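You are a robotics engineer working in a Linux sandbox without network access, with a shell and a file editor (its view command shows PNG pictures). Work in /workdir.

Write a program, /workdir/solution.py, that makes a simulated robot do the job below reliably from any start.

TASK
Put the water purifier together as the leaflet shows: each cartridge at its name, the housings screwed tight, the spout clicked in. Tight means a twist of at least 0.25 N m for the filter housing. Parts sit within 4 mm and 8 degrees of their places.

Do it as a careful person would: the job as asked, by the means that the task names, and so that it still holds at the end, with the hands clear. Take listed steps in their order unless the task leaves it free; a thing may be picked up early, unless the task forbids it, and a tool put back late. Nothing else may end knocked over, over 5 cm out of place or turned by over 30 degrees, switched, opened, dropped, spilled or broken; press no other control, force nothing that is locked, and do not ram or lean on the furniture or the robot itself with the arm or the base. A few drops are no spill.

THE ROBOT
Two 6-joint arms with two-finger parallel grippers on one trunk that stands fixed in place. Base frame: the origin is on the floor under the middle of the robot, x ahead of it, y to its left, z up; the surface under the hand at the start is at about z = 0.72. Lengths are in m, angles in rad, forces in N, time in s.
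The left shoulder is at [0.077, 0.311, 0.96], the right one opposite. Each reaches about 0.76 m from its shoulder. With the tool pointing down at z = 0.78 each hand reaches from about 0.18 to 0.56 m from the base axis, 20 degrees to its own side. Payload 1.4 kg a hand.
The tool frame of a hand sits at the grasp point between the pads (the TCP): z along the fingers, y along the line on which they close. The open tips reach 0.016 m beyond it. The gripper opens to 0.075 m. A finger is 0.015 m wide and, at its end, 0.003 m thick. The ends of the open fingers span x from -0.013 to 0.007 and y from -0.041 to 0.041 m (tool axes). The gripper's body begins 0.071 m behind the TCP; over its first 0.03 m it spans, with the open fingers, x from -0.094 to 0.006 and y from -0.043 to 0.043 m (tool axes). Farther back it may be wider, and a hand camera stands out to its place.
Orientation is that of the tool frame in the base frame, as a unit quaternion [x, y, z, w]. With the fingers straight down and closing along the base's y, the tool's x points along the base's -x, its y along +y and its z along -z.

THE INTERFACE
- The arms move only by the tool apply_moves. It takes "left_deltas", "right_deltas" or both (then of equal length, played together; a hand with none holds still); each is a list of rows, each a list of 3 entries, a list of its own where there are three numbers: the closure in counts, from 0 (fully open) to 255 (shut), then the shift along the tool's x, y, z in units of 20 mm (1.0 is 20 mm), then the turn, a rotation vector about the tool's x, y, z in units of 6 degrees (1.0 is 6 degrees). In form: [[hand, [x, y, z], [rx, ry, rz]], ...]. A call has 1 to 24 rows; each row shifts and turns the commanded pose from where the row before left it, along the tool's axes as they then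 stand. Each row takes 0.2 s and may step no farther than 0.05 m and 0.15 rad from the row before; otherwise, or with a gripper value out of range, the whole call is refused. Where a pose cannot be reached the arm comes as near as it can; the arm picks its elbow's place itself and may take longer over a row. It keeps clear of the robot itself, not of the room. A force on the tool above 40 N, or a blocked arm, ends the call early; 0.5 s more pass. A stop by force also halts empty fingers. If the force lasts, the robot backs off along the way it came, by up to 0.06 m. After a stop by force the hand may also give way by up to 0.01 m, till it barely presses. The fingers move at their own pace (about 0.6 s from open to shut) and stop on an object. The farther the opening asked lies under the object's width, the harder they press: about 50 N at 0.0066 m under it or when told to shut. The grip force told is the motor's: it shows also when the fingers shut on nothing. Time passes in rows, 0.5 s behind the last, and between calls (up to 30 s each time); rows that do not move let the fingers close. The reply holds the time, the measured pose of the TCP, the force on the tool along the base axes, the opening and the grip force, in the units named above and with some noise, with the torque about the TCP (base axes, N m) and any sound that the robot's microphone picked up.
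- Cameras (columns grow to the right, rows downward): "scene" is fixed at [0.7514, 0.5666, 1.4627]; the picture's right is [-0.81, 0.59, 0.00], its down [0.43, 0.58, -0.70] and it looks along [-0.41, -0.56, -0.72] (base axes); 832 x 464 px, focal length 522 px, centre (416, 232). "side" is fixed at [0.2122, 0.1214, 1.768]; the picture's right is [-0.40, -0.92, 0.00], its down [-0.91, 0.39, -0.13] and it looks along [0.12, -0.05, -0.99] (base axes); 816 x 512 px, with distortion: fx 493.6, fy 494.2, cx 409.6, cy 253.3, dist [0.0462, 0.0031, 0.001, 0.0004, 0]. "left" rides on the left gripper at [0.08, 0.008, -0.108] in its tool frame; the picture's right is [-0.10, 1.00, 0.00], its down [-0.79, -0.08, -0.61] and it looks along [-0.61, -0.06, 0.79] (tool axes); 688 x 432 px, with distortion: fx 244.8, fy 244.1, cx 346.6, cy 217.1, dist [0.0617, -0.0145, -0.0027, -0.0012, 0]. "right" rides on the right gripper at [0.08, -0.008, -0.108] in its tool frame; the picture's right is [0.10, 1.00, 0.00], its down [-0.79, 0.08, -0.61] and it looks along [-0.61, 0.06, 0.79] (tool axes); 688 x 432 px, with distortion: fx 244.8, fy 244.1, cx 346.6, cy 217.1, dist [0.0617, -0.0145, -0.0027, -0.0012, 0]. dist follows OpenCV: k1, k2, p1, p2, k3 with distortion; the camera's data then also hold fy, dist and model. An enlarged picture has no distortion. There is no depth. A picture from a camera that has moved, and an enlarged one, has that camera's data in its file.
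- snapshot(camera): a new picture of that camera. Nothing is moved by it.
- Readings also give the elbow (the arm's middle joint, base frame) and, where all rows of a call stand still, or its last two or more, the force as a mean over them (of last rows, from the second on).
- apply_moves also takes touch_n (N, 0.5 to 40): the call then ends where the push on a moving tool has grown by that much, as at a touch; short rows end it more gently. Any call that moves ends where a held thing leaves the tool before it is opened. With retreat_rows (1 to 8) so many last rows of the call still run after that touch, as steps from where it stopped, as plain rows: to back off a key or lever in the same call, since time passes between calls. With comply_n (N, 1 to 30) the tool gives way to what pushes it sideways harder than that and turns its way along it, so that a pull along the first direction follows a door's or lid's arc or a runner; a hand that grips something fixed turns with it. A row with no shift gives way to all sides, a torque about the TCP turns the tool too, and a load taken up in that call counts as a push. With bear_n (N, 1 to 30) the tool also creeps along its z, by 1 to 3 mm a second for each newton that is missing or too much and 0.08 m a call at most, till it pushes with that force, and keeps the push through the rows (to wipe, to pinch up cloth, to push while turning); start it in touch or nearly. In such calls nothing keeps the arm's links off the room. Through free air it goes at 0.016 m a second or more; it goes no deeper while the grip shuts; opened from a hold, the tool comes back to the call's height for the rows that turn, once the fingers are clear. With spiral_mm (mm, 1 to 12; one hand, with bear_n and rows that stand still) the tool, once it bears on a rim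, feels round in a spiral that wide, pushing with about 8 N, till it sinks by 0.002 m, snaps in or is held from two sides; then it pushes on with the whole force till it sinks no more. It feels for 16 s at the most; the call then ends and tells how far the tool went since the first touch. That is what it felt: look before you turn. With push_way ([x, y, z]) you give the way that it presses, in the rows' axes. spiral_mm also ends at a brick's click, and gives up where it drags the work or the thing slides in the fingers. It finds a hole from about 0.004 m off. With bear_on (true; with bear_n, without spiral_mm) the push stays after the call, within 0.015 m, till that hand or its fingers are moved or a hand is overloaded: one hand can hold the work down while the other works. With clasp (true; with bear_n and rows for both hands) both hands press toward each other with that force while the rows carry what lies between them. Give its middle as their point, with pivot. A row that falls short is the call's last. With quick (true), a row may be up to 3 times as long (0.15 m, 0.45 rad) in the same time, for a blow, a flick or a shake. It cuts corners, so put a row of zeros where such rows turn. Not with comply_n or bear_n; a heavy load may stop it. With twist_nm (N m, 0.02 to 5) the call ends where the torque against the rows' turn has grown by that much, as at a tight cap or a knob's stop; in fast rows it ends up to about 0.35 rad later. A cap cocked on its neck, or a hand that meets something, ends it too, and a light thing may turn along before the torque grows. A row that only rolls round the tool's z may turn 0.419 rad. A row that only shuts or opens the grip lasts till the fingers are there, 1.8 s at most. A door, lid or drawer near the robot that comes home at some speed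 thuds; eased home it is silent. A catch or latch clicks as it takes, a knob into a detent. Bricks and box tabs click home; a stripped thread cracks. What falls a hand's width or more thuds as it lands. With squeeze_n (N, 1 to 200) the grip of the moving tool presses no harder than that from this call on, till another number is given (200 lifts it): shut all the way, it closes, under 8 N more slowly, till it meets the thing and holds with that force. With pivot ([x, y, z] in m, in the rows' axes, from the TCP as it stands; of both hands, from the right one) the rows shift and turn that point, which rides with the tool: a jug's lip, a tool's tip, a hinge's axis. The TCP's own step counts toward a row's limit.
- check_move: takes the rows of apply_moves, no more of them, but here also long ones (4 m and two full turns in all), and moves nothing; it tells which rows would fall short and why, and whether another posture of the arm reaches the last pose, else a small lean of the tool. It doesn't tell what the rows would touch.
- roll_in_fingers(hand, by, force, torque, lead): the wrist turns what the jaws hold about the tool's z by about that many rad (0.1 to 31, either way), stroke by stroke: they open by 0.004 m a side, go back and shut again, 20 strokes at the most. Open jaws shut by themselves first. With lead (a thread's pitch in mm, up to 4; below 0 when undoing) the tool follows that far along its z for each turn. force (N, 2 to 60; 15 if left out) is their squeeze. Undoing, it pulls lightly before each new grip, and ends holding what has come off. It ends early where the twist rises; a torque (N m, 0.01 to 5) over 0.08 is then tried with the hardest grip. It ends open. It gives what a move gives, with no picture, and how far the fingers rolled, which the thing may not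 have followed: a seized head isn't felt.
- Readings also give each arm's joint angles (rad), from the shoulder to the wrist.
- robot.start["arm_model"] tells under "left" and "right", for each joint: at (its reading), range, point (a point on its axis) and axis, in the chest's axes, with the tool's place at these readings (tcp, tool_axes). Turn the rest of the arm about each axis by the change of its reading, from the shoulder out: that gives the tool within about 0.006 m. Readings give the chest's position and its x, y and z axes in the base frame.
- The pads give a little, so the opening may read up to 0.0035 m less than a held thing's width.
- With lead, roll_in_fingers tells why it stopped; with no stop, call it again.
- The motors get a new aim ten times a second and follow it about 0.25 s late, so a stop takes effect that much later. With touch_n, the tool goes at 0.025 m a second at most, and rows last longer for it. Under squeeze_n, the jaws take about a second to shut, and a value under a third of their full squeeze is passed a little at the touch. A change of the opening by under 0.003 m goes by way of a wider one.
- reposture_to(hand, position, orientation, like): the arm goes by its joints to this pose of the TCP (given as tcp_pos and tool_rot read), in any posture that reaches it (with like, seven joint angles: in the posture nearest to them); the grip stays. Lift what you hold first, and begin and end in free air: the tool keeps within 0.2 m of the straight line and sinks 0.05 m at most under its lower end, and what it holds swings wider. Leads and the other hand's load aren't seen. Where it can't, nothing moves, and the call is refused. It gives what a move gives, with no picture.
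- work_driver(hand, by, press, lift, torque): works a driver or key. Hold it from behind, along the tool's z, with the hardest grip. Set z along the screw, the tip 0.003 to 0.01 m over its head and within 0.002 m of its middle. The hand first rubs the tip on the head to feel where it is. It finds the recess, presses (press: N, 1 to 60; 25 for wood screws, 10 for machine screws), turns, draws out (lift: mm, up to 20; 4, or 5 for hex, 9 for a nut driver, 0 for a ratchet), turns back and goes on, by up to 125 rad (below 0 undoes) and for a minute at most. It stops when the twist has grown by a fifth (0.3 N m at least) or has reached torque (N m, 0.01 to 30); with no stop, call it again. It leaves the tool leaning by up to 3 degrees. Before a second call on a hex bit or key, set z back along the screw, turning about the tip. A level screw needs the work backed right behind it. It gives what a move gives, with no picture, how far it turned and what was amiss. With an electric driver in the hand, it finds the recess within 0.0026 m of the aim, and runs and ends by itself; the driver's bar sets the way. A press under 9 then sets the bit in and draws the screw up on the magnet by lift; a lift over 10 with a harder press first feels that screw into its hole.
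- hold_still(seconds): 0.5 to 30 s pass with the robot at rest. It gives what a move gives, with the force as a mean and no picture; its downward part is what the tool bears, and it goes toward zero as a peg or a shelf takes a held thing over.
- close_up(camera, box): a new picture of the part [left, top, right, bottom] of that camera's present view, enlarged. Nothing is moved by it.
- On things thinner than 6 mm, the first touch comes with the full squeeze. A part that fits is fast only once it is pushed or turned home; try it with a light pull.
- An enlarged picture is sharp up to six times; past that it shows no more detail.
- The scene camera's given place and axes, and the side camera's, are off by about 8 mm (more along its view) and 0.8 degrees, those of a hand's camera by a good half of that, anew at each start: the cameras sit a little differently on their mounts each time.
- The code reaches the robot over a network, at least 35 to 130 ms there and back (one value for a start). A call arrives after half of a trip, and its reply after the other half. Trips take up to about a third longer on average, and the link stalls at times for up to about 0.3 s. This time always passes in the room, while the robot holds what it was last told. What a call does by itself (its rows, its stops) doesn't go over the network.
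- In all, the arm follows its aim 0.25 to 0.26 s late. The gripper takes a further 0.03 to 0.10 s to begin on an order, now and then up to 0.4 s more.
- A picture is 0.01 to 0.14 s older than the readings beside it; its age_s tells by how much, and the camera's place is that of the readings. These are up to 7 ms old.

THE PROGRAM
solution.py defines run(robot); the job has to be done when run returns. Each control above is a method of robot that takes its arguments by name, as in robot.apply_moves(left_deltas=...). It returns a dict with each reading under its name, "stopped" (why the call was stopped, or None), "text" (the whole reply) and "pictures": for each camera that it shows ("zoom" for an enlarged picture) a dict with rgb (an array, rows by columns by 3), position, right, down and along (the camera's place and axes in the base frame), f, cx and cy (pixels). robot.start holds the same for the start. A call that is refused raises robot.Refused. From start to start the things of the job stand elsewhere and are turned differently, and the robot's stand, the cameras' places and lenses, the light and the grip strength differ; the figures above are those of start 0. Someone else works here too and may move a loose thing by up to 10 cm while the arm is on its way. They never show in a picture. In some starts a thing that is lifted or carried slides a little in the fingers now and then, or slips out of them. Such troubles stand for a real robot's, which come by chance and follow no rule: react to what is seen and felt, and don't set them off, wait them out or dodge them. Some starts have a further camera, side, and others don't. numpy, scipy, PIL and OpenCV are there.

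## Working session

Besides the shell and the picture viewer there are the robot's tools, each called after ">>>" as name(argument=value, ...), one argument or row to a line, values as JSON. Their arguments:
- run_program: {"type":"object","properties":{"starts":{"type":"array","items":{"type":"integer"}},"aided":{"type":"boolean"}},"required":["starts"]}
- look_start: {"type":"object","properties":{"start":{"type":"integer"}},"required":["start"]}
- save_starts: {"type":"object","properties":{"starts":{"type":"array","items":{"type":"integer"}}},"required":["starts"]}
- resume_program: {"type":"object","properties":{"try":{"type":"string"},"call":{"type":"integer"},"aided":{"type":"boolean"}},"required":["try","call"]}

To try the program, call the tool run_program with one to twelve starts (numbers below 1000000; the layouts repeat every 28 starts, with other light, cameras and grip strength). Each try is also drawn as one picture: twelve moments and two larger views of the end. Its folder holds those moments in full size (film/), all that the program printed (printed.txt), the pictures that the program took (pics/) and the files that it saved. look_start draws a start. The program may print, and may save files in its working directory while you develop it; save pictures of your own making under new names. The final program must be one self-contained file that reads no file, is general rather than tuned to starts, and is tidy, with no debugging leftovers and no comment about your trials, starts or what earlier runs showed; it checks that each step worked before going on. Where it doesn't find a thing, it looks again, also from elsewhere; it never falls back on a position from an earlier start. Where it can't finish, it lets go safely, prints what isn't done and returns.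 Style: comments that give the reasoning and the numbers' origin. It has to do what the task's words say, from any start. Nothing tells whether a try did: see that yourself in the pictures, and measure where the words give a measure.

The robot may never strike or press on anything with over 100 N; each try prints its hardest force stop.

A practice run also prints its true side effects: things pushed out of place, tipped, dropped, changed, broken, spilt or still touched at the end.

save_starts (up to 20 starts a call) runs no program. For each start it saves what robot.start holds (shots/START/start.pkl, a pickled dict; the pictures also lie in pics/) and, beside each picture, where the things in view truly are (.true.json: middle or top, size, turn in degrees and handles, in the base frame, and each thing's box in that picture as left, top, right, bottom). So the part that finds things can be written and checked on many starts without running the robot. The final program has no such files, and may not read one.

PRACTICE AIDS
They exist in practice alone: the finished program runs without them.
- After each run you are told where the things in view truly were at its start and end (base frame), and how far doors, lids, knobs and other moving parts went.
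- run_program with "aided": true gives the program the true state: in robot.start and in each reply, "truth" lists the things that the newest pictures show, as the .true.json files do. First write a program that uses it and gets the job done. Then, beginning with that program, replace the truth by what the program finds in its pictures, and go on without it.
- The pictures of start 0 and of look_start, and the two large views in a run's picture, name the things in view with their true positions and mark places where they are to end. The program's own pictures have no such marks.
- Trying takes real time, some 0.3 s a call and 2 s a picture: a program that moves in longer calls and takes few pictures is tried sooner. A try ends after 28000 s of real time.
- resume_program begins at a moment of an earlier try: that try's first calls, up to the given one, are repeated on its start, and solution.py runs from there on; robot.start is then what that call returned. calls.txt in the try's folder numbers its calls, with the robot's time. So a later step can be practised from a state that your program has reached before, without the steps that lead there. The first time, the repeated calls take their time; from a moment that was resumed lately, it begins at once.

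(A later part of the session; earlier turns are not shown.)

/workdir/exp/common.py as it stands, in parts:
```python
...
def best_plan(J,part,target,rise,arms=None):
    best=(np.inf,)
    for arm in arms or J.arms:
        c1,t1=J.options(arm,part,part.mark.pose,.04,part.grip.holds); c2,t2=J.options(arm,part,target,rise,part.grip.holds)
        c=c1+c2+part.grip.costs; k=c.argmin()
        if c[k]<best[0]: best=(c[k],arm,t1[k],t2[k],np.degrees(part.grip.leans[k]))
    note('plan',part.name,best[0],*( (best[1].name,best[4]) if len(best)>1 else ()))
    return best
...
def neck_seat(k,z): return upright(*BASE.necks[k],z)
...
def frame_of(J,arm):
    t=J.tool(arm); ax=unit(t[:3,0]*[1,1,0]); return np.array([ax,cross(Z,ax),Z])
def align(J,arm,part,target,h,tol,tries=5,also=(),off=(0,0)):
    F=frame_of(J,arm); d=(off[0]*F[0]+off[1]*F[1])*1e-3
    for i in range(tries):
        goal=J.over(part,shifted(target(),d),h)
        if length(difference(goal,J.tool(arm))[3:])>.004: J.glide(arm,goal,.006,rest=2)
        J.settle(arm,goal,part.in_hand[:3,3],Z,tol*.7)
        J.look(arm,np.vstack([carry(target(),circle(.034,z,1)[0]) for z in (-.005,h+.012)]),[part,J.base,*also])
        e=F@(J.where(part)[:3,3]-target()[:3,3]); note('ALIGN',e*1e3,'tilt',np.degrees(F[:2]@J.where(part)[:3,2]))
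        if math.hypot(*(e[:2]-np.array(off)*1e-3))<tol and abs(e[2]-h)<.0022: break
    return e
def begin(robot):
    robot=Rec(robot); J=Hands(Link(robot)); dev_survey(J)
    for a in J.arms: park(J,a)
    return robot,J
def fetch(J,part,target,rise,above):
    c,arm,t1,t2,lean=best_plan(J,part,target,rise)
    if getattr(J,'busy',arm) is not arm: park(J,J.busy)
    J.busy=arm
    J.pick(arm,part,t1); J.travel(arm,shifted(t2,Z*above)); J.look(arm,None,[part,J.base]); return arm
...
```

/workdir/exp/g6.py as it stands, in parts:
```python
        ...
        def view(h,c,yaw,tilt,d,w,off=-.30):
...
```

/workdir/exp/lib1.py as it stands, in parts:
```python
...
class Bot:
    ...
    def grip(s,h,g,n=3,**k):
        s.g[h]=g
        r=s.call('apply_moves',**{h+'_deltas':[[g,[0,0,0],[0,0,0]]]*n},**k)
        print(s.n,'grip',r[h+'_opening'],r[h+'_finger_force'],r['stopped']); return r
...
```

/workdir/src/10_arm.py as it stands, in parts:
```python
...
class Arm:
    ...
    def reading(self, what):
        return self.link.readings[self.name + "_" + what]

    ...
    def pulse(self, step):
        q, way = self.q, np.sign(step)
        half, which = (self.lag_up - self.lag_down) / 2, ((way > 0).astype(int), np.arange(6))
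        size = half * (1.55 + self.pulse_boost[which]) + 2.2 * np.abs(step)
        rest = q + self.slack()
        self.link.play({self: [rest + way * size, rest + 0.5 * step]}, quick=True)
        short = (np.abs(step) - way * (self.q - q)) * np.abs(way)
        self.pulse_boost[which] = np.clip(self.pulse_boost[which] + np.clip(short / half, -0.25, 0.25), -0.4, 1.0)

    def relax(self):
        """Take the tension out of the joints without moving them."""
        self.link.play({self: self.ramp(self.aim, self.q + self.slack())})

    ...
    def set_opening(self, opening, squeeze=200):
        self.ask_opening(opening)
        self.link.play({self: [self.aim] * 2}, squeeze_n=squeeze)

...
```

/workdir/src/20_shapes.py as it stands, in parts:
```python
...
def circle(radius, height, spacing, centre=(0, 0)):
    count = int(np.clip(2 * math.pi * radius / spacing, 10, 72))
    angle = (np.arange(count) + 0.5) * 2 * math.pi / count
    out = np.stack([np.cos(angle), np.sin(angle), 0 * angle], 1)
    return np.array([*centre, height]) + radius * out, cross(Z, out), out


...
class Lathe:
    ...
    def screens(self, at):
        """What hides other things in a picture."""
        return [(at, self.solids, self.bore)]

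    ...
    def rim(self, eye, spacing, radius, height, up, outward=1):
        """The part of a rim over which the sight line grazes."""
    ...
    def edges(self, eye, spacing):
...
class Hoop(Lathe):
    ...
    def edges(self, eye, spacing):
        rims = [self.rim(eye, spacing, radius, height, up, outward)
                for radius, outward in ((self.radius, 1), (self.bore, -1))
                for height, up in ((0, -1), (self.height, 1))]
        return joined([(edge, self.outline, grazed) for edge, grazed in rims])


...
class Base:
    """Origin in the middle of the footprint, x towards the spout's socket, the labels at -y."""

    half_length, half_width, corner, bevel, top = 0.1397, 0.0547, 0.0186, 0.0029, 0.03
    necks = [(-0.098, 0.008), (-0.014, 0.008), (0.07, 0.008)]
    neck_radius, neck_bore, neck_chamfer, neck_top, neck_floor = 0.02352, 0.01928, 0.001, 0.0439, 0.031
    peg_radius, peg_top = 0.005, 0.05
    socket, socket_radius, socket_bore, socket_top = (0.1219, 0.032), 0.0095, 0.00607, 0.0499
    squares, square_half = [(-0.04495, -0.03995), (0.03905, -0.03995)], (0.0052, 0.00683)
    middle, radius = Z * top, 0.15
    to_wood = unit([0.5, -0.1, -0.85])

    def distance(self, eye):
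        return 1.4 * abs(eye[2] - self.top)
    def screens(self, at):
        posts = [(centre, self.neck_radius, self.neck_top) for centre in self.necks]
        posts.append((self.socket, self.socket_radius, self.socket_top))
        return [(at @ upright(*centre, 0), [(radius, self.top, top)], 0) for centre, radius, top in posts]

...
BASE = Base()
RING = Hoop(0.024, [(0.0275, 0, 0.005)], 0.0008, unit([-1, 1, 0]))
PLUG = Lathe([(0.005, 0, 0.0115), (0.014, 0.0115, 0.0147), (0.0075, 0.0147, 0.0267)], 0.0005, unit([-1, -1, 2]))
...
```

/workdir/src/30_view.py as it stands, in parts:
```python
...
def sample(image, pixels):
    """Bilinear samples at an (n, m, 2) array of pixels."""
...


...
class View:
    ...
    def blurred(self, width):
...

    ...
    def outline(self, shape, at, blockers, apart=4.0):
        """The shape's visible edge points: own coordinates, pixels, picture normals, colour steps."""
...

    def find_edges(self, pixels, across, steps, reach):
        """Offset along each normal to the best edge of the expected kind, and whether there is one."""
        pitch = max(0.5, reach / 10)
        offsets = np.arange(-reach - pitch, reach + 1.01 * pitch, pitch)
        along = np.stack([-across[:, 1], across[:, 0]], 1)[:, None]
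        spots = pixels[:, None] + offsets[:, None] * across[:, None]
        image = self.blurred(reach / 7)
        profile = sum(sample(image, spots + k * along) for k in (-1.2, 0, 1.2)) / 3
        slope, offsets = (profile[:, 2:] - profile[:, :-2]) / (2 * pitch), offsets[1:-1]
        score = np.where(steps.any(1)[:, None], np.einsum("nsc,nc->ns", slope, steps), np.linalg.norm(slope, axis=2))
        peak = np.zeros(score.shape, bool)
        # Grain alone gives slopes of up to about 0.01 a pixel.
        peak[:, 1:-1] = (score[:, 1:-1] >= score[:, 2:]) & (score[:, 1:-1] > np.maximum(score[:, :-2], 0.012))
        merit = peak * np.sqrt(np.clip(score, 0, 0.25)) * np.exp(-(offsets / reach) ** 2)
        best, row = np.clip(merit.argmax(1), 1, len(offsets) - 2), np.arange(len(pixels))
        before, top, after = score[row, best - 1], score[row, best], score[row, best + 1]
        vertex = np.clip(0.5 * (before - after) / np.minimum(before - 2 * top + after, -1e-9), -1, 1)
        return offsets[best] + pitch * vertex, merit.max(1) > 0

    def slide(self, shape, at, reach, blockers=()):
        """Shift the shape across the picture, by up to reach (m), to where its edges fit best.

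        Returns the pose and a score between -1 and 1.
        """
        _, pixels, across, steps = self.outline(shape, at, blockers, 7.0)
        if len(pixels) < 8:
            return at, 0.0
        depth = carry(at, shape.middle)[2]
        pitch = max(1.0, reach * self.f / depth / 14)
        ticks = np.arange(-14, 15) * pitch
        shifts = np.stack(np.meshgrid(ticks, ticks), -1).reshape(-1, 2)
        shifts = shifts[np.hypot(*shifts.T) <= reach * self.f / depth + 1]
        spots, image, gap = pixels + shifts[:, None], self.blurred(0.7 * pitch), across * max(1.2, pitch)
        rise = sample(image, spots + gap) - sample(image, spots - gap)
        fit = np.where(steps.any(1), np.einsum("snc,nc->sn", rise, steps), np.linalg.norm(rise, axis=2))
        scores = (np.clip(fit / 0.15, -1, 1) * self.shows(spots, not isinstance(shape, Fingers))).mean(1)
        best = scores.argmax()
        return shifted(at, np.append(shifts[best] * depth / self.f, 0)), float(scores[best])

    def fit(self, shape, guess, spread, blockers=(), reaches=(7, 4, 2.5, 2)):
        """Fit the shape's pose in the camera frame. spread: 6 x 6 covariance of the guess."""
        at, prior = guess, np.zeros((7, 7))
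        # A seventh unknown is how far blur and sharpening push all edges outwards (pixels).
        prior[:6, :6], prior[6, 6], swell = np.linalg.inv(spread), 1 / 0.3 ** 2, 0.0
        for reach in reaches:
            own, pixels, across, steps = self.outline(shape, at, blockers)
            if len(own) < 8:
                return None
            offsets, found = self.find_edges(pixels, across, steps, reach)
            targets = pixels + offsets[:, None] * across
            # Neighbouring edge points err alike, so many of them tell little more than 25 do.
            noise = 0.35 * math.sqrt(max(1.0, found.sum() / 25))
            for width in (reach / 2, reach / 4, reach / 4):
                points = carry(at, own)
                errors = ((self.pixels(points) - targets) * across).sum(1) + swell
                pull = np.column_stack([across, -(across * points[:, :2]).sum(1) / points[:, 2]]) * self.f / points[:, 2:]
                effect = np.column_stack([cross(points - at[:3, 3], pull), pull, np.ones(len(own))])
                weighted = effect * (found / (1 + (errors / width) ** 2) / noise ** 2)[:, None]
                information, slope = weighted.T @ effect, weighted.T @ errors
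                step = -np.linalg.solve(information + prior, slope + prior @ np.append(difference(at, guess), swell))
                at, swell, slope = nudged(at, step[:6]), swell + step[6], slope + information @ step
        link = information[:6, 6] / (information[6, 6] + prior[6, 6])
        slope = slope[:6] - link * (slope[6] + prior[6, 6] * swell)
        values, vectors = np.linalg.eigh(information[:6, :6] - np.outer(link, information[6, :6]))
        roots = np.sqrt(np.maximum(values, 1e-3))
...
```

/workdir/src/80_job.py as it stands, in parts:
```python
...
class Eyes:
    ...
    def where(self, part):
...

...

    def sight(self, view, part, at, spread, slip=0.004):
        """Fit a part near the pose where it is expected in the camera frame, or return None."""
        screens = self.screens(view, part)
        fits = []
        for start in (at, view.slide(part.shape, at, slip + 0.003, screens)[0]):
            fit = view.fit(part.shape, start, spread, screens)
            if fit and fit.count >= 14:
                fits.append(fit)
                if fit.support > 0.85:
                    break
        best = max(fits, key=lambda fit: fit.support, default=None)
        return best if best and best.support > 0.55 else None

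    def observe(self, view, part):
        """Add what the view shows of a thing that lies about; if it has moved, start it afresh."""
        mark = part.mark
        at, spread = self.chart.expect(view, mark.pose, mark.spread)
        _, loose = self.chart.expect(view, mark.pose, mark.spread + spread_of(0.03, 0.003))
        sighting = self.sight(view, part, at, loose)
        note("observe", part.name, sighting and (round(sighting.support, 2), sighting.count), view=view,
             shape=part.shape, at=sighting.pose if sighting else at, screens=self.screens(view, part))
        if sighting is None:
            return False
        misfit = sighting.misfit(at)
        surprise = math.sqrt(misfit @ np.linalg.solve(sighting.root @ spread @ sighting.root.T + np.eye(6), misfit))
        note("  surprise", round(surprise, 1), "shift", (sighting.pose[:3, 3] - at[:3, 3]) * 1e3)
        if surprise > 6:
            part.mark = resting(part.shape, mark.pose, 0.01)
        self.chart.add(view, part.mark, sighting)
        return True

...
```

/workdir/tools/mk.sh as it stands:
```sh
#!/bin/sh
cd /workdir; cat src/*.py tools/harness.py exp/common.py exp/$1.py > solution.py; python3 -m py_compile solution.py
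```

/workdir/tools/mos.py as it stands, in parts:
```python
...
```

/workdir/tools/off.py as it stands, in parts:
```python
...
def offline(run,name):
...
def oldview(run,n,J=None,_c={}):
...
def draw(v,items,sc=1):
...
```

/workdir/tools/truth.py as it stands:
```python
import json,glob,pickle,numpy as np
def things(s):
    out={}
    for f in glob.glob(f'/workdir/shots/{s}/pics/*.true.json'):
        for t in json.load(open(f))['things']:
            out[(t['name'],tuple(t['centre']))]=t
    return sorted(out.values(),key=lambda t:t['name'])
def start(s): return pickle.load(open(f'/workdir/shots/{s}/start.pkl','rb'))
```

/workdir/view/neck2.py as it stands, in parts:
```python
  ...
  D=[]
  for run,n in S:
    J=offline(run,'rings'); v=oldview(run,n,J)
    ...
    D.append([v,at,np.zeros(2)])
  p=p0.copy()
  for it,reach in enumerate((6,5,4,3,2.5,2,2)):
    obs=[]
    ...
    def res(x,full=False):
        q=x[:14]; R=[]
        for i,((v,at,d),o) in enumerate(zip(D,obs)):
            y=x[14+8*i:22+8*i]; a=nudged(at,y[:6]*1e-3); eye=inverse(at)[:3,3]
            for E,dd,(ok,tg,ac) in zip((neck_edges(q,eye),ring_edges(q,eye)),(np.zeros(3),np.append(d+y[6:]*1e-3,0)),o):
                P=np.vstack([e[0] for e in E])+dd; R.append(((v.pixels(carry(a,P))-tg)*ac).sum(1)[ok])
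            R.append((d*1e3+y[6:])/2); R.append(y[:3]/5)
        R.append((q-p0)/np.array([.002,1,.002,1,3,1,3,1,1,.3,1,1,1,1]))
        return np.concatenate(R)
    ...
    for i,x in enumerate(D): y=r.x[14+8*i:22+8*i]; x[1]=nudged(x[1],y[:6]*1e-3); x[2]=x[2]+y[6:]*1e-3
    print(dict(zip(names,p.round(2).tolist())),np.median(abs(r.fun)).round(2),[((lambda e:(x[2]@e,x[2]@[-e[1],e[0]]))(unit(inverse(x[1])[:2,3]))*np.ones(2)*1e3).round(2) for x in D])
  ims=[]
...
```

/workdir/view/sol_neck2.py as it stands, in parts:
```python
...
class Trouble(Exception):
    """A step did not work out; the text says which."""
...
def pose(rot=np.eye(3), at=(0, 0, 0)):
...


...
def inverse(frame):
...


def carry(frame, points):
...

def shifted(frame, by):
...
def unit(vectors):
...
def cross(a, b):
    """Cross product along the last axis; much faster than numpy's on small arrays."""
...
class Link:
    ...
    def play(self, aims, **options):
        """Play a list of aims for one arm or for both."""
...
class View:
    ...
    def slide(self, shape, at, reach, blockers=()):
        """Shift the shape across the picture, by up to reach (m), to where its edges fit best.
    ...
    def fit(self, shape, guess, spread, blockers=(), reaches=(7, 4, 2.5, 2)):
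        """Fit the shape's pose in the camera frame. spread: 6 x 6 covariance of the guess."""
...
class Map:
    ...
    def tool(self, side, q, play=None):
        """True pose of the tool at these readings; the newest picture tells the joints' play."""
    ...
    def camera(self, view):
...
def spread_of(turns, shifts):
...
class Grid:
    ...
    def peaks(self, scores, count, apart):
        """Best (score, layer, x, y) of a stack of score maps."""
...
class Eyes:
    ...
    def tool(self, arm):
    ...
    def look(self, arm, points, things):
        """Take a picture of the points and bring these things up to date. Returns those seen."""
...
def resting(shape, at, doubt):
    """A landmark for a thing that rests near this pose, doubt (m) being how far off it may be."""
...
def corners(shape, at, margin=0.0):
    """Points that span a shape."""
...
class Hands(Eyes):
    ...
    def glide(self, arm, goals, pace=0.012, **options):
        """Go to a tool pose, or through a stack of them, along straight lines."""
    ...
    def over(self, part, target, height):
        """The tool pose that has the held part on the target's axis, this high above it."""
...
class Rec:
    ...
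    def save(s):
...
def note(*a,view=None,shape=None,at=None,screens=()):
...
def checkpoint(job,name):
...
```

>>> resume_program(
  try="019_start0",
  call=152,
  aided=true,
)

```text
start 0: the program ran to its end; ended at 239 s after 24 calls; force stops 0; side effects: none; picture: runs/020_start0/film.png
truly, at the start (base frame, m): purifier base middle [0.357, -0.06, 0.745], turned 26.0 degrees; seal ring middle [0.363, 0.251, 0.738], turned -95.0 degrees; sediment cartridge middle [0.405, 0.445, 0.77], turned -48.0 degrees; end plug middle [0.236, 0.099, 0.733], turned -8.0 degrees; seal ring middle [0.453, 0.243, 0.738], turned -95.0 degrees; carbon cartridge middle [0.482, 0.387, 0.778], turned -22.0 degrees; end plug middle [0.568, 0.024, 0.733], turned -44.0 degrees; seal ring middle [0.542, 0.235, 0.738], turned -95.0 degrees; mineral cartridge middle [0.265, 0.344, 0.77], turned -43.0 degrees; end plug middle [0.477, 0.115, 0.733], turned -111.0 degrees; filter housing middle [0.33, -0.253, 0.794], turned -94.0 degrees; filter housing middle [0.435, -0.271, 0.794], turned -74.0 degrees; filter housing middle [0.592, -0.192, 0.786], turned -177.0 degrees; purifier spout middle [0.315, -0.342, 0.834], turned -94.0 degrees; housing board middle [0.417, -0.299, 0.736], turned -94.0 degrees; side rail middle [0.44, 0.611, 0.742], turned 0.0 degrees
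truly, at the end (base frame, m): purifier base middle [0.357, -0.06, 0.745], turned 26.0 degrees; seal ring middle [0.265, -0.096, 0.752], turned -147.0 degrees; sediment cartridge middle [0.405, 0.445, 0.77], turned -48.0 degrees; end plug middle [0.236, 0.099, 0.733], turned -8.0 degrees; seal ring middle [0.34, -0.06, 0.752], turned -131.0 degrees; carbon cartridge middle [0.482, 0.387, 0.778], turned -22.0 degrees; end plug middle [0.568, 0.024, 0.733], turned -44.0 degrees; seal ring middle [0.416, -0.022, 0.752], turned -142.0 degrees; mineral cartridge middle [0.265, 0.344, 0.77], turned -43.0 degrees; end plug middle [0.477, 0.115, 0.733], turned -111.0 degrees; filter housing middle [0.33, -0.253, 0.794], turned -94.0 degrees; filter housing middle [0.435, -0.271, 0.794], turned -74.0 degrees; filter housing middle [0.592, -0.192, 0.786], turned -177.0 degrees; purifier spout middle [0.315, -0.342, 0.834], turned -94.0 degrees; housing board middle [0.417, -0.299, 0.736], turned -94.0 degrees; tea packet middle [0.43, -0.59, 0.731], turned -82.0 degrees
```

```bash
cd /workdir && export OMP_NUM_THREADS=1 && grep ORBIT runs/020_start0/notes.txt; python3 - <<'E'
s=open('view/neck2.py').read()
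a=s.index("  for run,n in S:"); b=s.index("  p=p0.copy()")
s=s[:a]+'''  J=offline('019_start0','rings'); run='020_start0'
  for n in [int(l.split()[0]) for l in open(f'runs/{run}/notes.txt') if 'ORBIT' in l]:
    v=oldview(run,n,J); J.chart.play[v.arm.side]*=0
    at=inverse(J.chart.camera(v))@J.base.mark.pose; at=v.slide(BASE,at,.008)[0]
    s=v.fit(BASE,at,spread_of(.02,.005),reaches=(14,9,7,5,3,2)); print(n,s.support); at=s.pose@neck_seat(1,.03)
    D.append([v,at,np.zeros(2)])
'''+s[b:]
s=s.replace("R.append((d*1e3+y[6:])/2); ","R.append((d*1e3+y[6:]-D[0][2]*1e3-x[20:22])/.15); ").replace("[.002,1,.002,1,3,1,3,1,1,.3,1,1,1,1]","[.002,1,2,1,3,1,3,1,1,.3,1,1,1,1]").replace("(6,5,4,3,2.5,2,2)","(6,4,3,2)")
s=s.replace("[((lambda e:(x[2]@e,x[2]@[-e[1],e[0]]))(unit(inverse(x[1])[:2,3]))*np.ones(2)*1e3).round(2) for x in D]","[(x[2]*1e3).round(2).tolist() for x in D]")
open('view/neck3.py','w').write(s)
E
time python3 view/neck3.py;  python3 tools/mos.py view/m.png 2 view/n[0-3].png
```

```text
155 ORBIT left -135 20
157 ORBIT left -90 20
159 ORBIT left -45 20
161 ORBIT left 0 20
163 ORBIT left 45 20
166 ORBIT right -45 20
168 ORBIT right 0 20
170 ORBIT right 45 20
172 ORBIT right 90 20
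174 ORBIT right 135 20
155 0.9729064039408867
157 0.9471458773784355
159 0.9606126914660832
161 0.9622266401590457
163 0.9610705596107056
166 0.9559471365638766
168 0.9447983014861996
170 0.9361233480176211
172 0.957983193277311
174 0.8913649025069638
{'Rn': 23.52, 'Rb': 19.34, 'H': 14.01, 'Rp': 5.04, 'Hp': 20.0, 'Cp': 1.55, 'Zf': 1.17, 'Ro': 27.7, 'Ri': 24.15, 'T': 5.0, 'Co': 0.73, 'Ci': 0.77, 'Rc': 20.34, 'Hc': 0.98} 0.17 [[-0.2, -0.02], [-0.18, 0.0], [-0.2, -0.01], [-0.2, -0.01], [-0.19, -0.03], [-0.2, -0.02], [-0.2, -0.03], [-0.19, -0.03], [-0.2, -0.03], [-0.2, -0.03]]
{'Rn': 23.52, 'Rb': 19.35, 'H': 14.01, 'Rp': 5.03, 'Hp': 20.0, 'Cp': 1.53, 'Zf': 1.15, 'Ro': 27.7, 'Ri': 24.15, 'T': 5.0, 'Co': 0.75, 'Ci': 0.76, 'Rc': 20.35, 'Hc': 0.97} 0.15 [[-0.2, -0.02], [-0.18, -0.01], [-0.2, -0.02], [-0.19, -0.02], [-0.19, -0.04], [-0.19, -0.04], [-0.2, -0.04], [-0.19, -0.03], [-0.2, -0.03], [-0.2, -0.05]]
{'Rn': 23.52, 'Rb': 19.35, 'H': 14.01, 'Rp': 5.03, 'Hp': 20.0, 'Cp': 1.53, 'Zf': 1.14, 'Ro': 27.7, 'Ri': 24.15, 'T': 5.0, 'Co': 0.75, 'Ci': 0.76, 'Rc': 20.36, 'Hc': 0.97} 0.15 [[-0.2, -0.02], [-0.18, -0.01], [-0.19, -0.02], [-0.19, -0.02], [-0.19, -0.04], [-0.19, -0.04], [-0.19, -0.04], [-0.19, -0.03], [-0.2, -0.03], [-0.2, -0.05]]
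{'Rn': 23.52, 'Rb': 19.36, 'H': 14.01, 'Rp': 5.03, 'Hp': 19.99, 'Cp': 1.53, 'Zf': 1.14, 'Ro': 27.71, 'Ri': 24.15, 'T': 5.0, 'Co': 0.75, 'Ci': 0.76, 'Rc': 20.36, 'Hc': 0.97} 0.14 [[-0.2, -0.03], [-0.18, -0.01], [-0.2, -0.02], [-0.19, -0.02], [-0.19, -0.04], [-0.19, -0.04], [-0.19, -0.04], [-0.19, -0.03], [-0.21, -0.03], [-0.2, -0.05]]
real	1m28.751s
user	1m21.816s
sys	0m0.769s
```

```bash
cd /workdir && export OMP_NUM_THREADS=1 && sed -i 's/0.02352, 0.01928, 0.001, 0.0439, 0.031/0.02352, 0.01935, 0.001, 0.044, 0.0311/; s/RING = Hoop(0.024, \[(0.0275, 0, 0.005)\], 0.0008/RING = Hoop(0.02415, [(0.0277, 0, 0.005)], 0.00075/' src/20_shapes.py && cat > view/hov.py <<'E'
exec(open('/workdir/tools/off.py').read())
ims=[]
for s in (0,6,7,8,10,11):
    run='019_start%d'%s; J=offline(run,'rings'); L=open(f'runs/{run}/notes.txt').read().split('\n')
    for k,n in enumerate(int(l.split()[0]) for l in L if 'DROP' in l):
        v=oldview(run,n-2,J); J.chart.play[v.arm.side]*=0; cam=J.chart.camera(v)
        b=inverse(cam)@J.base.mark.pose; r=b@neck_seat(k,.0465)
        r=v.slide(RING,r,.008)[0]; R=v.fit(RING,r,spread_of(.02,.005),reaches=(14,9,7,5,3,2)); sc=RING.screens(R.pose)
        b=v.slide(BASE,b,.006,sc)[0]; B=v.fit(BASE,b,spread_of(.004,.003),sc,reaches=(9,7,5,3,2))
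        e=inverse(B.pose@neck_seat(k,.044))@R.pose; ax=unit(inverse(B.pose@neck_seat(k,.044))[:3,3]*[1,1,0]); F=np.array([ax,cross(Z,ax),Z])
        print(s,k,'off',(F@e[:3,3]*1e3).round(2),'tilt',np.degrees(F[:2]@e[:3,2]).round(1),'sup',round(R.support,2),round(B.support,2),B.count)
        ims.append(cv2.resize(draw(v,[(RING,R.pose),(BASE,B.pose,sc)])[20:400,130:560],None,fx=.75,fy=.75,interpolation=cv2.INTER_AREA))
        v2=oldview(run,n,J); ims.append(cv2.resize(draw(v2,[])[20:400,130:560],None,fx=.75,fy=.75,interpolation=cv2.INTER_AREA))
cv2.imwrite('view/m.png',np.vstack([np.hstack(ims[i:i+6]) for i in range(0,36,6)]))
E
python3 view/hov.py
```

```text
0 0 off [-0.58 -0.17  0.94] tilt [-0.5 -0.8] sup 0.97 0.96 287
0 1 off [-1.98  0.03 -2.37] tilt [0.2 0.5] sup 0.97 0.57 143
0 2 off [-0.83 -0.75  1.89] tilt [-0.2  1.2] sup 0.96 0.94 318
6 0 off [-0.79  0.12  0.89] tilt [ 0.6 -0.2] sup 0.97 0.94 283
6 1 off [-4.05  0.94  0.38] tilt [ 0.1 -0.2] sup 0.94 0.96 266
6 2 off [ 1.16 -0.52  2.47] tilt [-0.5 -0.1] sup 0.97 0.93 275
7 0 off [6.27 0.15 2.07] tilt [ 0.6 -0.6] sup 0.93 0.43 101
7 1 off [ 0.62 -0.38  3.84] tilt [-1.4 -1. ] sup 0.56 0.53 180
7 2 off [-1.75 -2.2   2.47] tilt [-0.   0.1] sup 0.9 0.61 140
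8 0 off [ 1.33 -0.28 -0.34] tilt [0.6 0.5] sup 1.0 0.45 124
8 1 off [-5.49  2.14  0.35] tilt [-0.8  0.5] sup 0.92 0.95 247
8 2 off [-1.56  0.52 -0.23] tilt [-0.7  0.6] sup 0.96 0.91 344
10 0 off [-1.61  1.16  2.96] tilt [1.1 0.5] sup 0.99 0.44 119
10 1 off [-1.45  0.29  1.62] tilt [0.2 0.9] sup 0.96 0.94 371
10 2 off [-1.71  0.08  0.27] tilt [-0.2  0.2] sup 0.97 0.87 349
11 0 off [-0.64 -0.16  0.56] tilt [ 0.5 -0.7] sup 0.88 0.82 185
11 1 off [1.45 2.62 1.58] tilt [-0.  -0.5] sup 0.95 0.36 99
11 2 off [0.06 2.72 0.72] tilt [-1.6  0.1] sup 0.95 0.38 154
```

View /workdir/view/m.png

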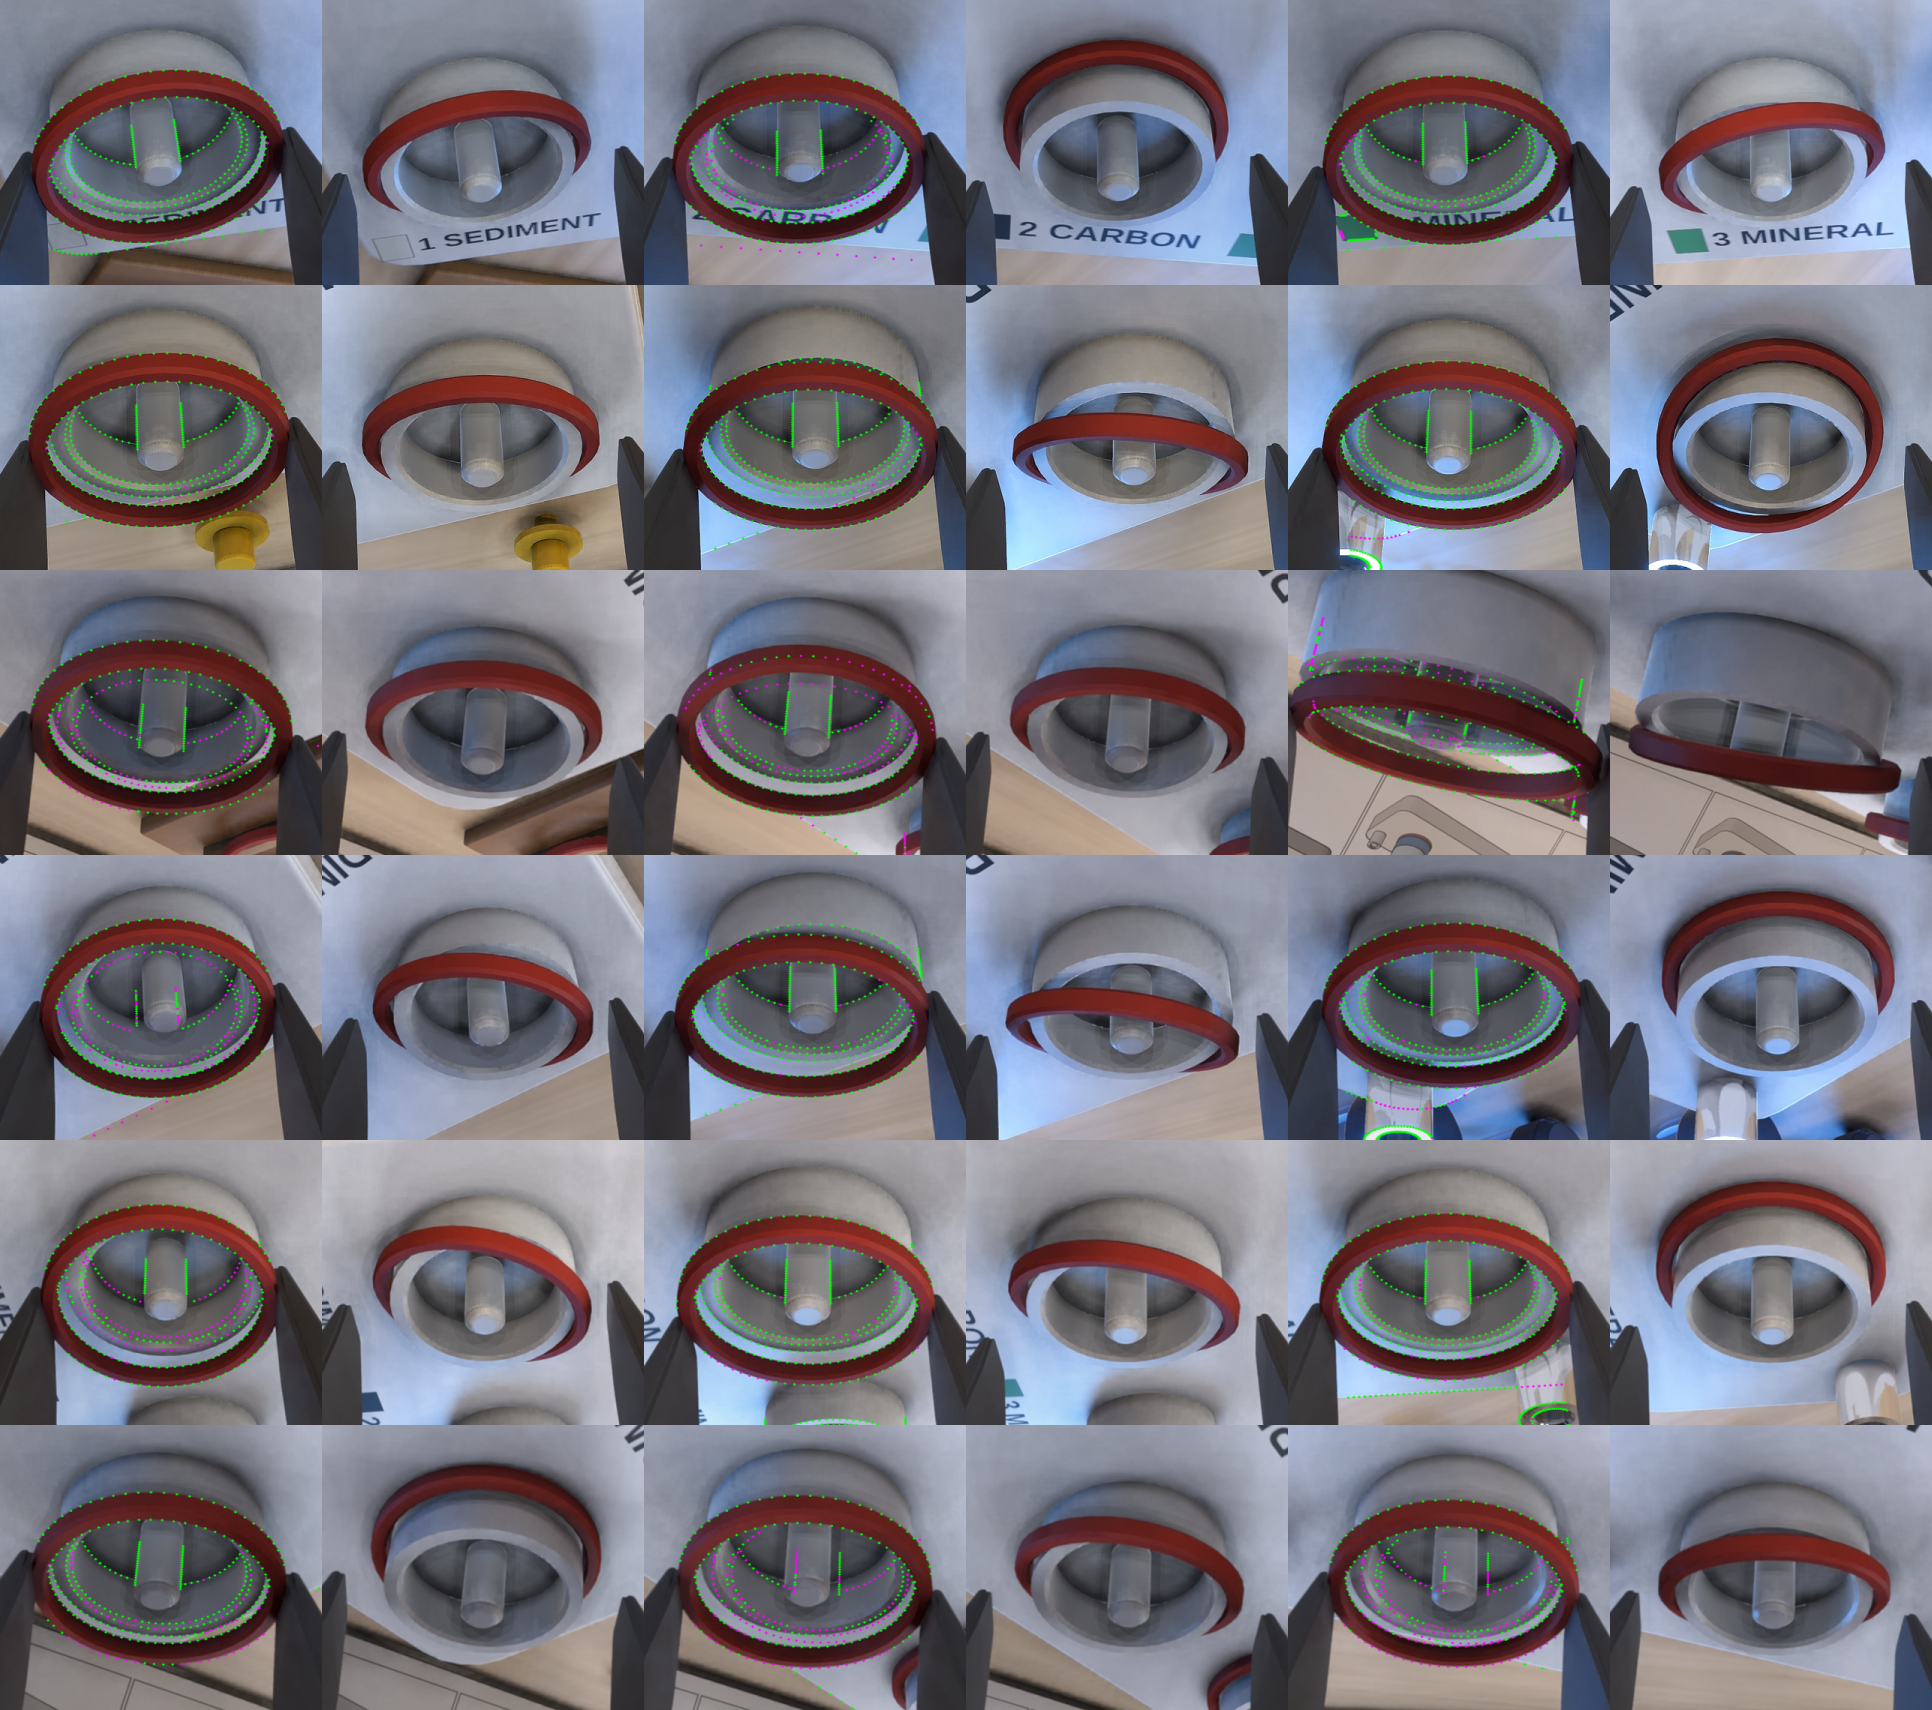

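```bash
cd /workdir && export OMP_NUM_THREADS=1 && python3 - <<'E'
s=open('src/30_view.py').read()
a=s.index('    def find_edges'); b=s.index('    def slide')
s=s[:a]+'''    def profiles(self, pixels, across, steps, reach, pitch, blur):
        """Offsets along the normals, the slope of the expected kind there, and where it peaks."""
        offsets = np.arange(-reach - pitch, reach + 1.01 * pitch, pitch)
        along = np.stack([-across[:, 1], across[:, 0]], 1)[:, None]
        spots = pixels[:, None] + offsets[:, None] * across[:, None]
        profile = sum(sample(self.blurred(blur), spots + k * along) for k in (-1.2, 0, 1.2)) / 3
        slope = (profile[:, 2:] - profile[:, :-2]) / (2 * pitch)
        score = np.where(steps.any(1)[:, None], np.einsum("nsc,nc->ns", slope, steps), np.linalg.norm(slope, axis=2))
        peak = np.zeros(score.shape, bool)
        # Grain alone gives slopes of up to about 0.01 a pixel.
        peak[:, 1:-1] = (score[:, 1:-1] >= score[:, 2:]) & (score[:, 1:-1] > np.maximum(score[:, :-2], 0.012))
        return offsets[1:-1], score, peak

    def find_edges(self, pixels, across, steps, reach):
        """Offset along each normal to the best edge of the expected kind, and whether there is one."""
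        pitch = max(0.5, reach / 10)
        offsets, score, peak = self.profiles(pixels, across, steps, reach, pitch, reach / 7)
        merit = peak * np.sqrt(np.clip(score, 0, 0.25)) * np.exp(-(offsets / reach) ** 2)
        best, row = np.clip(merit.argmax(1), 1, len(offsets) - 2), np.arange(len(pixels))
        before, top, after = score[row, best - 1], score[row, best], score[row, best + 1]
        vertex = np.clip(0.5 * (before - after) / np.minimum(before - 2 * top + after, -1e-9), -1, 1)
        return offsets[best] + pitch * vertex, merit.max(1) > 0

    def vote(self, shape, at, reach, blockers=()):
        """Shift the shape by up to reach (m), also in depth, to where most of its points have an edge.

        Faint edges count like strong ones, which tells the right one among close parallel edges.
        """
        own, pixels, across, steps = self.outline(shape, at, blockers, 6.0)
        if len(own) < 8:
            return at
        points = carry(at, own)
        middle = points.mean(0)
        wide = reach * self.f / middle[2]
        ticks = np.linspace(-reach, reach, 1 + 2 * min(12, math.ceil(wide / 1.2)))
        grid = np.stack(np.meshgrid(ticks, ticks, np.linspace(-reach, reach, 5)), -1).reshape(-1, 3)
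        shifts = grid[np.hypot(grid[:, 0], grid[:, 1]) <= reach] @ np.array([X, Y, unit(middle)])
        offsets, score, peak = self.profiles(pixels, across, steps, wide + 4, 0.5, 0.7)
        votes = cv2.GaussianBlur(peak * np.minimum(score / 0.04, 1), (9, 1), 2.0)
        index = np.clip((shifts @ self.pull(points, across).T - offsets[0]) * 2 + 0.5, 0, len(offsets) - 1)
        scores = votes[np.arange(len(own)), index.astype(int)].sum(1) * (1 - 0.1 * (shifts ** 2).sum(1) / reach ** 2)
        return shifted(at, shifts[scores.argmax()])

    def pull(self, points, across):
        """Pixels that edge points go along their normals for each metre that they are shifted."""
        return np.column_stack([across, -(across * points[:, :2]).sum(1) / points[:, 2]]) * self.f / points[:, 2:]

'''+s[b:]
s=s.replace("                pull = np.column_stack([across, -(across * points[:, :2]).sum(1) / points[:, 2]]) * self.f / points[:, 2:]\n","                pull = self.pull(points, across)\n")
s=s.replace("reaches=(7, 4, 2.5, 2)):","reaches=(4, 3, 2, 2)):")
open('src/30_view.py','w').write(s)
s=open('src/80_job.py').read()
a=s.index('        fits = []\n        for start in (at,'); b=s.index('    def observe(self')
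s=s[:a]+'''        best = None
        for slid in (False, True):
            start = view.slide(part.shape, at, slip, screens)[0] if slid else at
            fit = view.fit(part.shape, view.vote(part.shape, start, 0.003, screens), spread, screens)
            if fit and fit.count >= 14 and fit.support > (best.support if best else 0.65):
                best = fit
                if fit.support > 0.85:
                    break
        return best

'''+s[b:]
s=s.replace("spread, slip=0.004)","spread, slip=0.008)")
open('src/80_job.py','w').write(s)
s=open('view/hov.py').read()
s=s.replace("b=v.slide(BASE,b,.006,sc)[0]; B=v.fit(BASE,b,spread_of(.004,.003),sc,reaches=(9,7,5,3,2))","b=R.pose@inverse(neck_seat(k,.0455)); b[:3,:3]=(inverse(cam)@J.base.mark.pose)[:3,:3]; b[:3,3]=R.pose[:3,3]-b[:3,:3]@neck_seat(k,.0455)[:3,3]; t0=_tm.time(); b=v.vote(BASE,b,.003,sc); t1=_tm.time(); B=v.fit(BASE,b,spread_of(.006,.003),sc); t2=_tm.time()")
s=s.replace("r=v.slide(RING,r,.008)[0]; R=v.fit(RING,r,spread_of(.02,.005),reaches=(14,9,7,5,3,2))","r=v.vote(RING,v.slide(RING,r,.008)[0],.004); R=v.fit(RING,r,spread_of(.02,.005))").replace("B.count)","B.count,round(t1-t0,2),round(t2-t1,2))")
open('view/hov.py','w').write(s)
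E
python3 view/hov.py
```

```text
0 0 off [-0.59 -0.17  0.94] tilt [-0.5 -0.8] sup 0.97 0.95 283 0.07 0.06
0 1 off [-1.36  0.04  2.07] tilt [0.  0.5] sup 0.97 0.96 228 0.06 0.07
0 2 off [-0.82 -0.75  1.91] tilt [-0.3  1.3] sup 0.96 0.94 319 0.06 0.08
6 0 off [-0.81  0.11  0.9 ] tilt [ 0.4 -0.3] sup 0.97 0.92 277 0.04 0.06
6 1 off [-4.12  0.92  0.33] tilt [ 0.  -0.3] sup 0.94 0.96 266 0.05 0.07
6 2 off [ 1.17 -0.53  2.51] tilt [-0.6 -0.1] sup 0.96 0.95 279 0.05 0.07
7 0 off [-4.36 -0.01 -0.38] tilt [-1.  -0.2] sup 0.53 0.81 188 0.03 0.07
7 1 off [-1.95 -0.29  0.44] tilt [-0.6  0.7] sup 0.55 0.84 261 0.05 0.07
7 2 off [-1.62 -2.22  2.55] tilt [-0.2  0.1] sup 0.9 0.62 141 0.03 0.07
8 0 off [-1.9   1.56  0.7 ] tilt [0.2 0.6] sup 1.0 0.93 224 0.02 0.06
8 1 off [-5.46  2.14  0.37] tilt [-0.8  0.5] sup 0.92 0.93 243 0.04 0.07
8 2 off [-1.46  0.52 -0.15] tilt [-0.8  0.6] sup 0.96 0.92 346 0.06 0.07
10 0 off [-1.69  1.19  0.98] tilt [0.8 0.9] sup 0.99 0.94 241 0.03 0.07
10 1 off [-1.46  0.29  1.62] tilt [0.2 0.9] sup 0.96 0.94 372 0.07 0.1
10 2 off [-1.72  0.08  0.26] tilt [-0.2  0.2] sup 0.97 0.87 347 0.06 0.06
11 0 off [-0.51 -0.16  0.65] tilt [ 0.6 -0.8] sup 0.85 0.81 183 0.04 0.07
11 1 off [-1.23  0.37  1.94] tilt [ 0.3 -0.5] sup 0.93 0.87 271 0.04 0.04
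11 2 off [-1.23  0.05  0.95] tilt [-0.8  0.2] sup 0.78 0.77 309 0.05 0.07
```

```bash
cd /workdir && python3 - <<'E'
s=open('src/10_arm.py').read()
s=s.replace("        short = (np.abs(step)","        note(\"pulse\", self.name, (step * 1e4).round().astype(int).tolist(), ((self.q - q) * 1e4).round().astype(int).tolist(), (size * 1e4).round().astype(int).tolist())\n        short = (np.abs(step)")
open('src/10_arm.py','w').write(s)
s=open('exp/common.py').read()
s=s.replace("def align(J,arm,part,target,h,tol,tries=5,also=(),off=(0,0)):","def align(J,arm,part,target,h,tol,tries=5,also=None,off=(0,0),top=.012):")
s=s.replace("for z in (-.005,h+.012)]),[part,J.base,*also])","for z in (-.005,h+top)]),[part,*(also or [J.base])])")
s+='''
def do_ring(J,k):
    part=J.parts[k]; seat=lambda:J.base.mark.pose@neck_seat(k,.03); rim=lambda:J.base.mark.pose@neck_seat(k,.044)
    arm=fetch(J,part,shifted(rim(),Z*.002),.04,.025)
    e=align(J,arm,part,rim,.003,.0003); F=frame_of(J,arm)
    arm.set_opening(.064); part.holder=None; part.mark=resting(RING,seat(),.003)
    ok=J.look(arm,np.vstack([carry(rim(),circle(.034,z,1)[0]) for z in (-.015,.012)]),[J.base,part])
    note('DROP',k,e*1e3,'->',part in ok,F@(part.mark.pose[:3,3]-seat()[:3,3])*1e3,np.degrees(F[:2]@part.mark.pose[:3,2]))
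    part.mark=None; part.seat=neck_seat(k,.03)
    J.glide(arm,J.tool(arm)@pose(at=-Z*.03),.01)
def push_in(J,part,entry,depth,also,top,tol=.0004):
    seat=lambda:shifted(entry(),-Z*depth)
    arm=fetch(J,part,seat(),depth+.02,depth+.02); F=frame_of(J,arm)
    J.look(arm,np.vstack([corners(part.shape,J.where(part),.005),carry(entry(),circle(.04,0,1)[0])]),[part,*also])
    for t in range(3):
        e=align(J,arm,part,entry,.003,tol,also=also,top=top)
        J.glide(arm,J.over(part,seat(),-.001),.003,rest=2); d=F@(J.where(part)[:3,3]-seat()[:3,3])
        note('PUSH',part.name,e*1e3,'->',d*1e3,np.array(arm.reading('wrist_force')))
        if d[2]<.003: break
    arm.relax(); arm.set_opening(part.grip.width+.012); part.holder=None; part.mark=resting(part.shape,seat(),.003)
    J.glide(arm,J.tool(arm)@pose(at=-Z*part.grip.stand_off),.008,rest=2)
    ok=J.look(arm,np.vstack([corners(part.shape,seat(),.01),carry(entry(),circle(.04,0,1)[0])]),[*also,part])
    note('RESULT',part.name,part in ok,F@(part.mark.pose[:3,3]-seat()[:3,3])*1e3,np.degrees(F[:2]@part.mark.pose[:3,2]))
def do_cart(J,k): push_in(J,J.parts[3+k],lambda:J.base.mark.pose@neck_seat(k,.05),.019,[J.base],.04,.0006)
def do_plug(J,k): push_in(J,J.parts[6+k],lambda:J.parts[3+k].mark.pose@pose(at=Z*.1),.0115,[J.parts[3+k]],.03)
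'''
s=s.replace("    c,arm,t1,t2,lean=best_plan(J,part,target,rise)\n","    r=best_plan(J,part,target,rise)\n    if r[0]>99: raise Trouble('no plan')\n    c,arm,t1,t2,lean=r\n")
open('exp/common.py','w').write(s)
E
cat > exp/p5.py <<'E'
def run(robot):
    robot,J=begin(robot)
    try:
        checkpoint(J,'survey')
        for name,f in (('rings',do_ring),('carts',do_cart),('plugs',do_plug)):
            for k in range(3):
                try: f(J,k)
                except Trouble as t:
                    note('TROUBLE',name,k,str(t))
                    if any(p.holder for p in J.parts): return
            checkpoint(J,name)
    finally: robot.save()
E
tools/mk.sh p5
```

```text
(no output)
```

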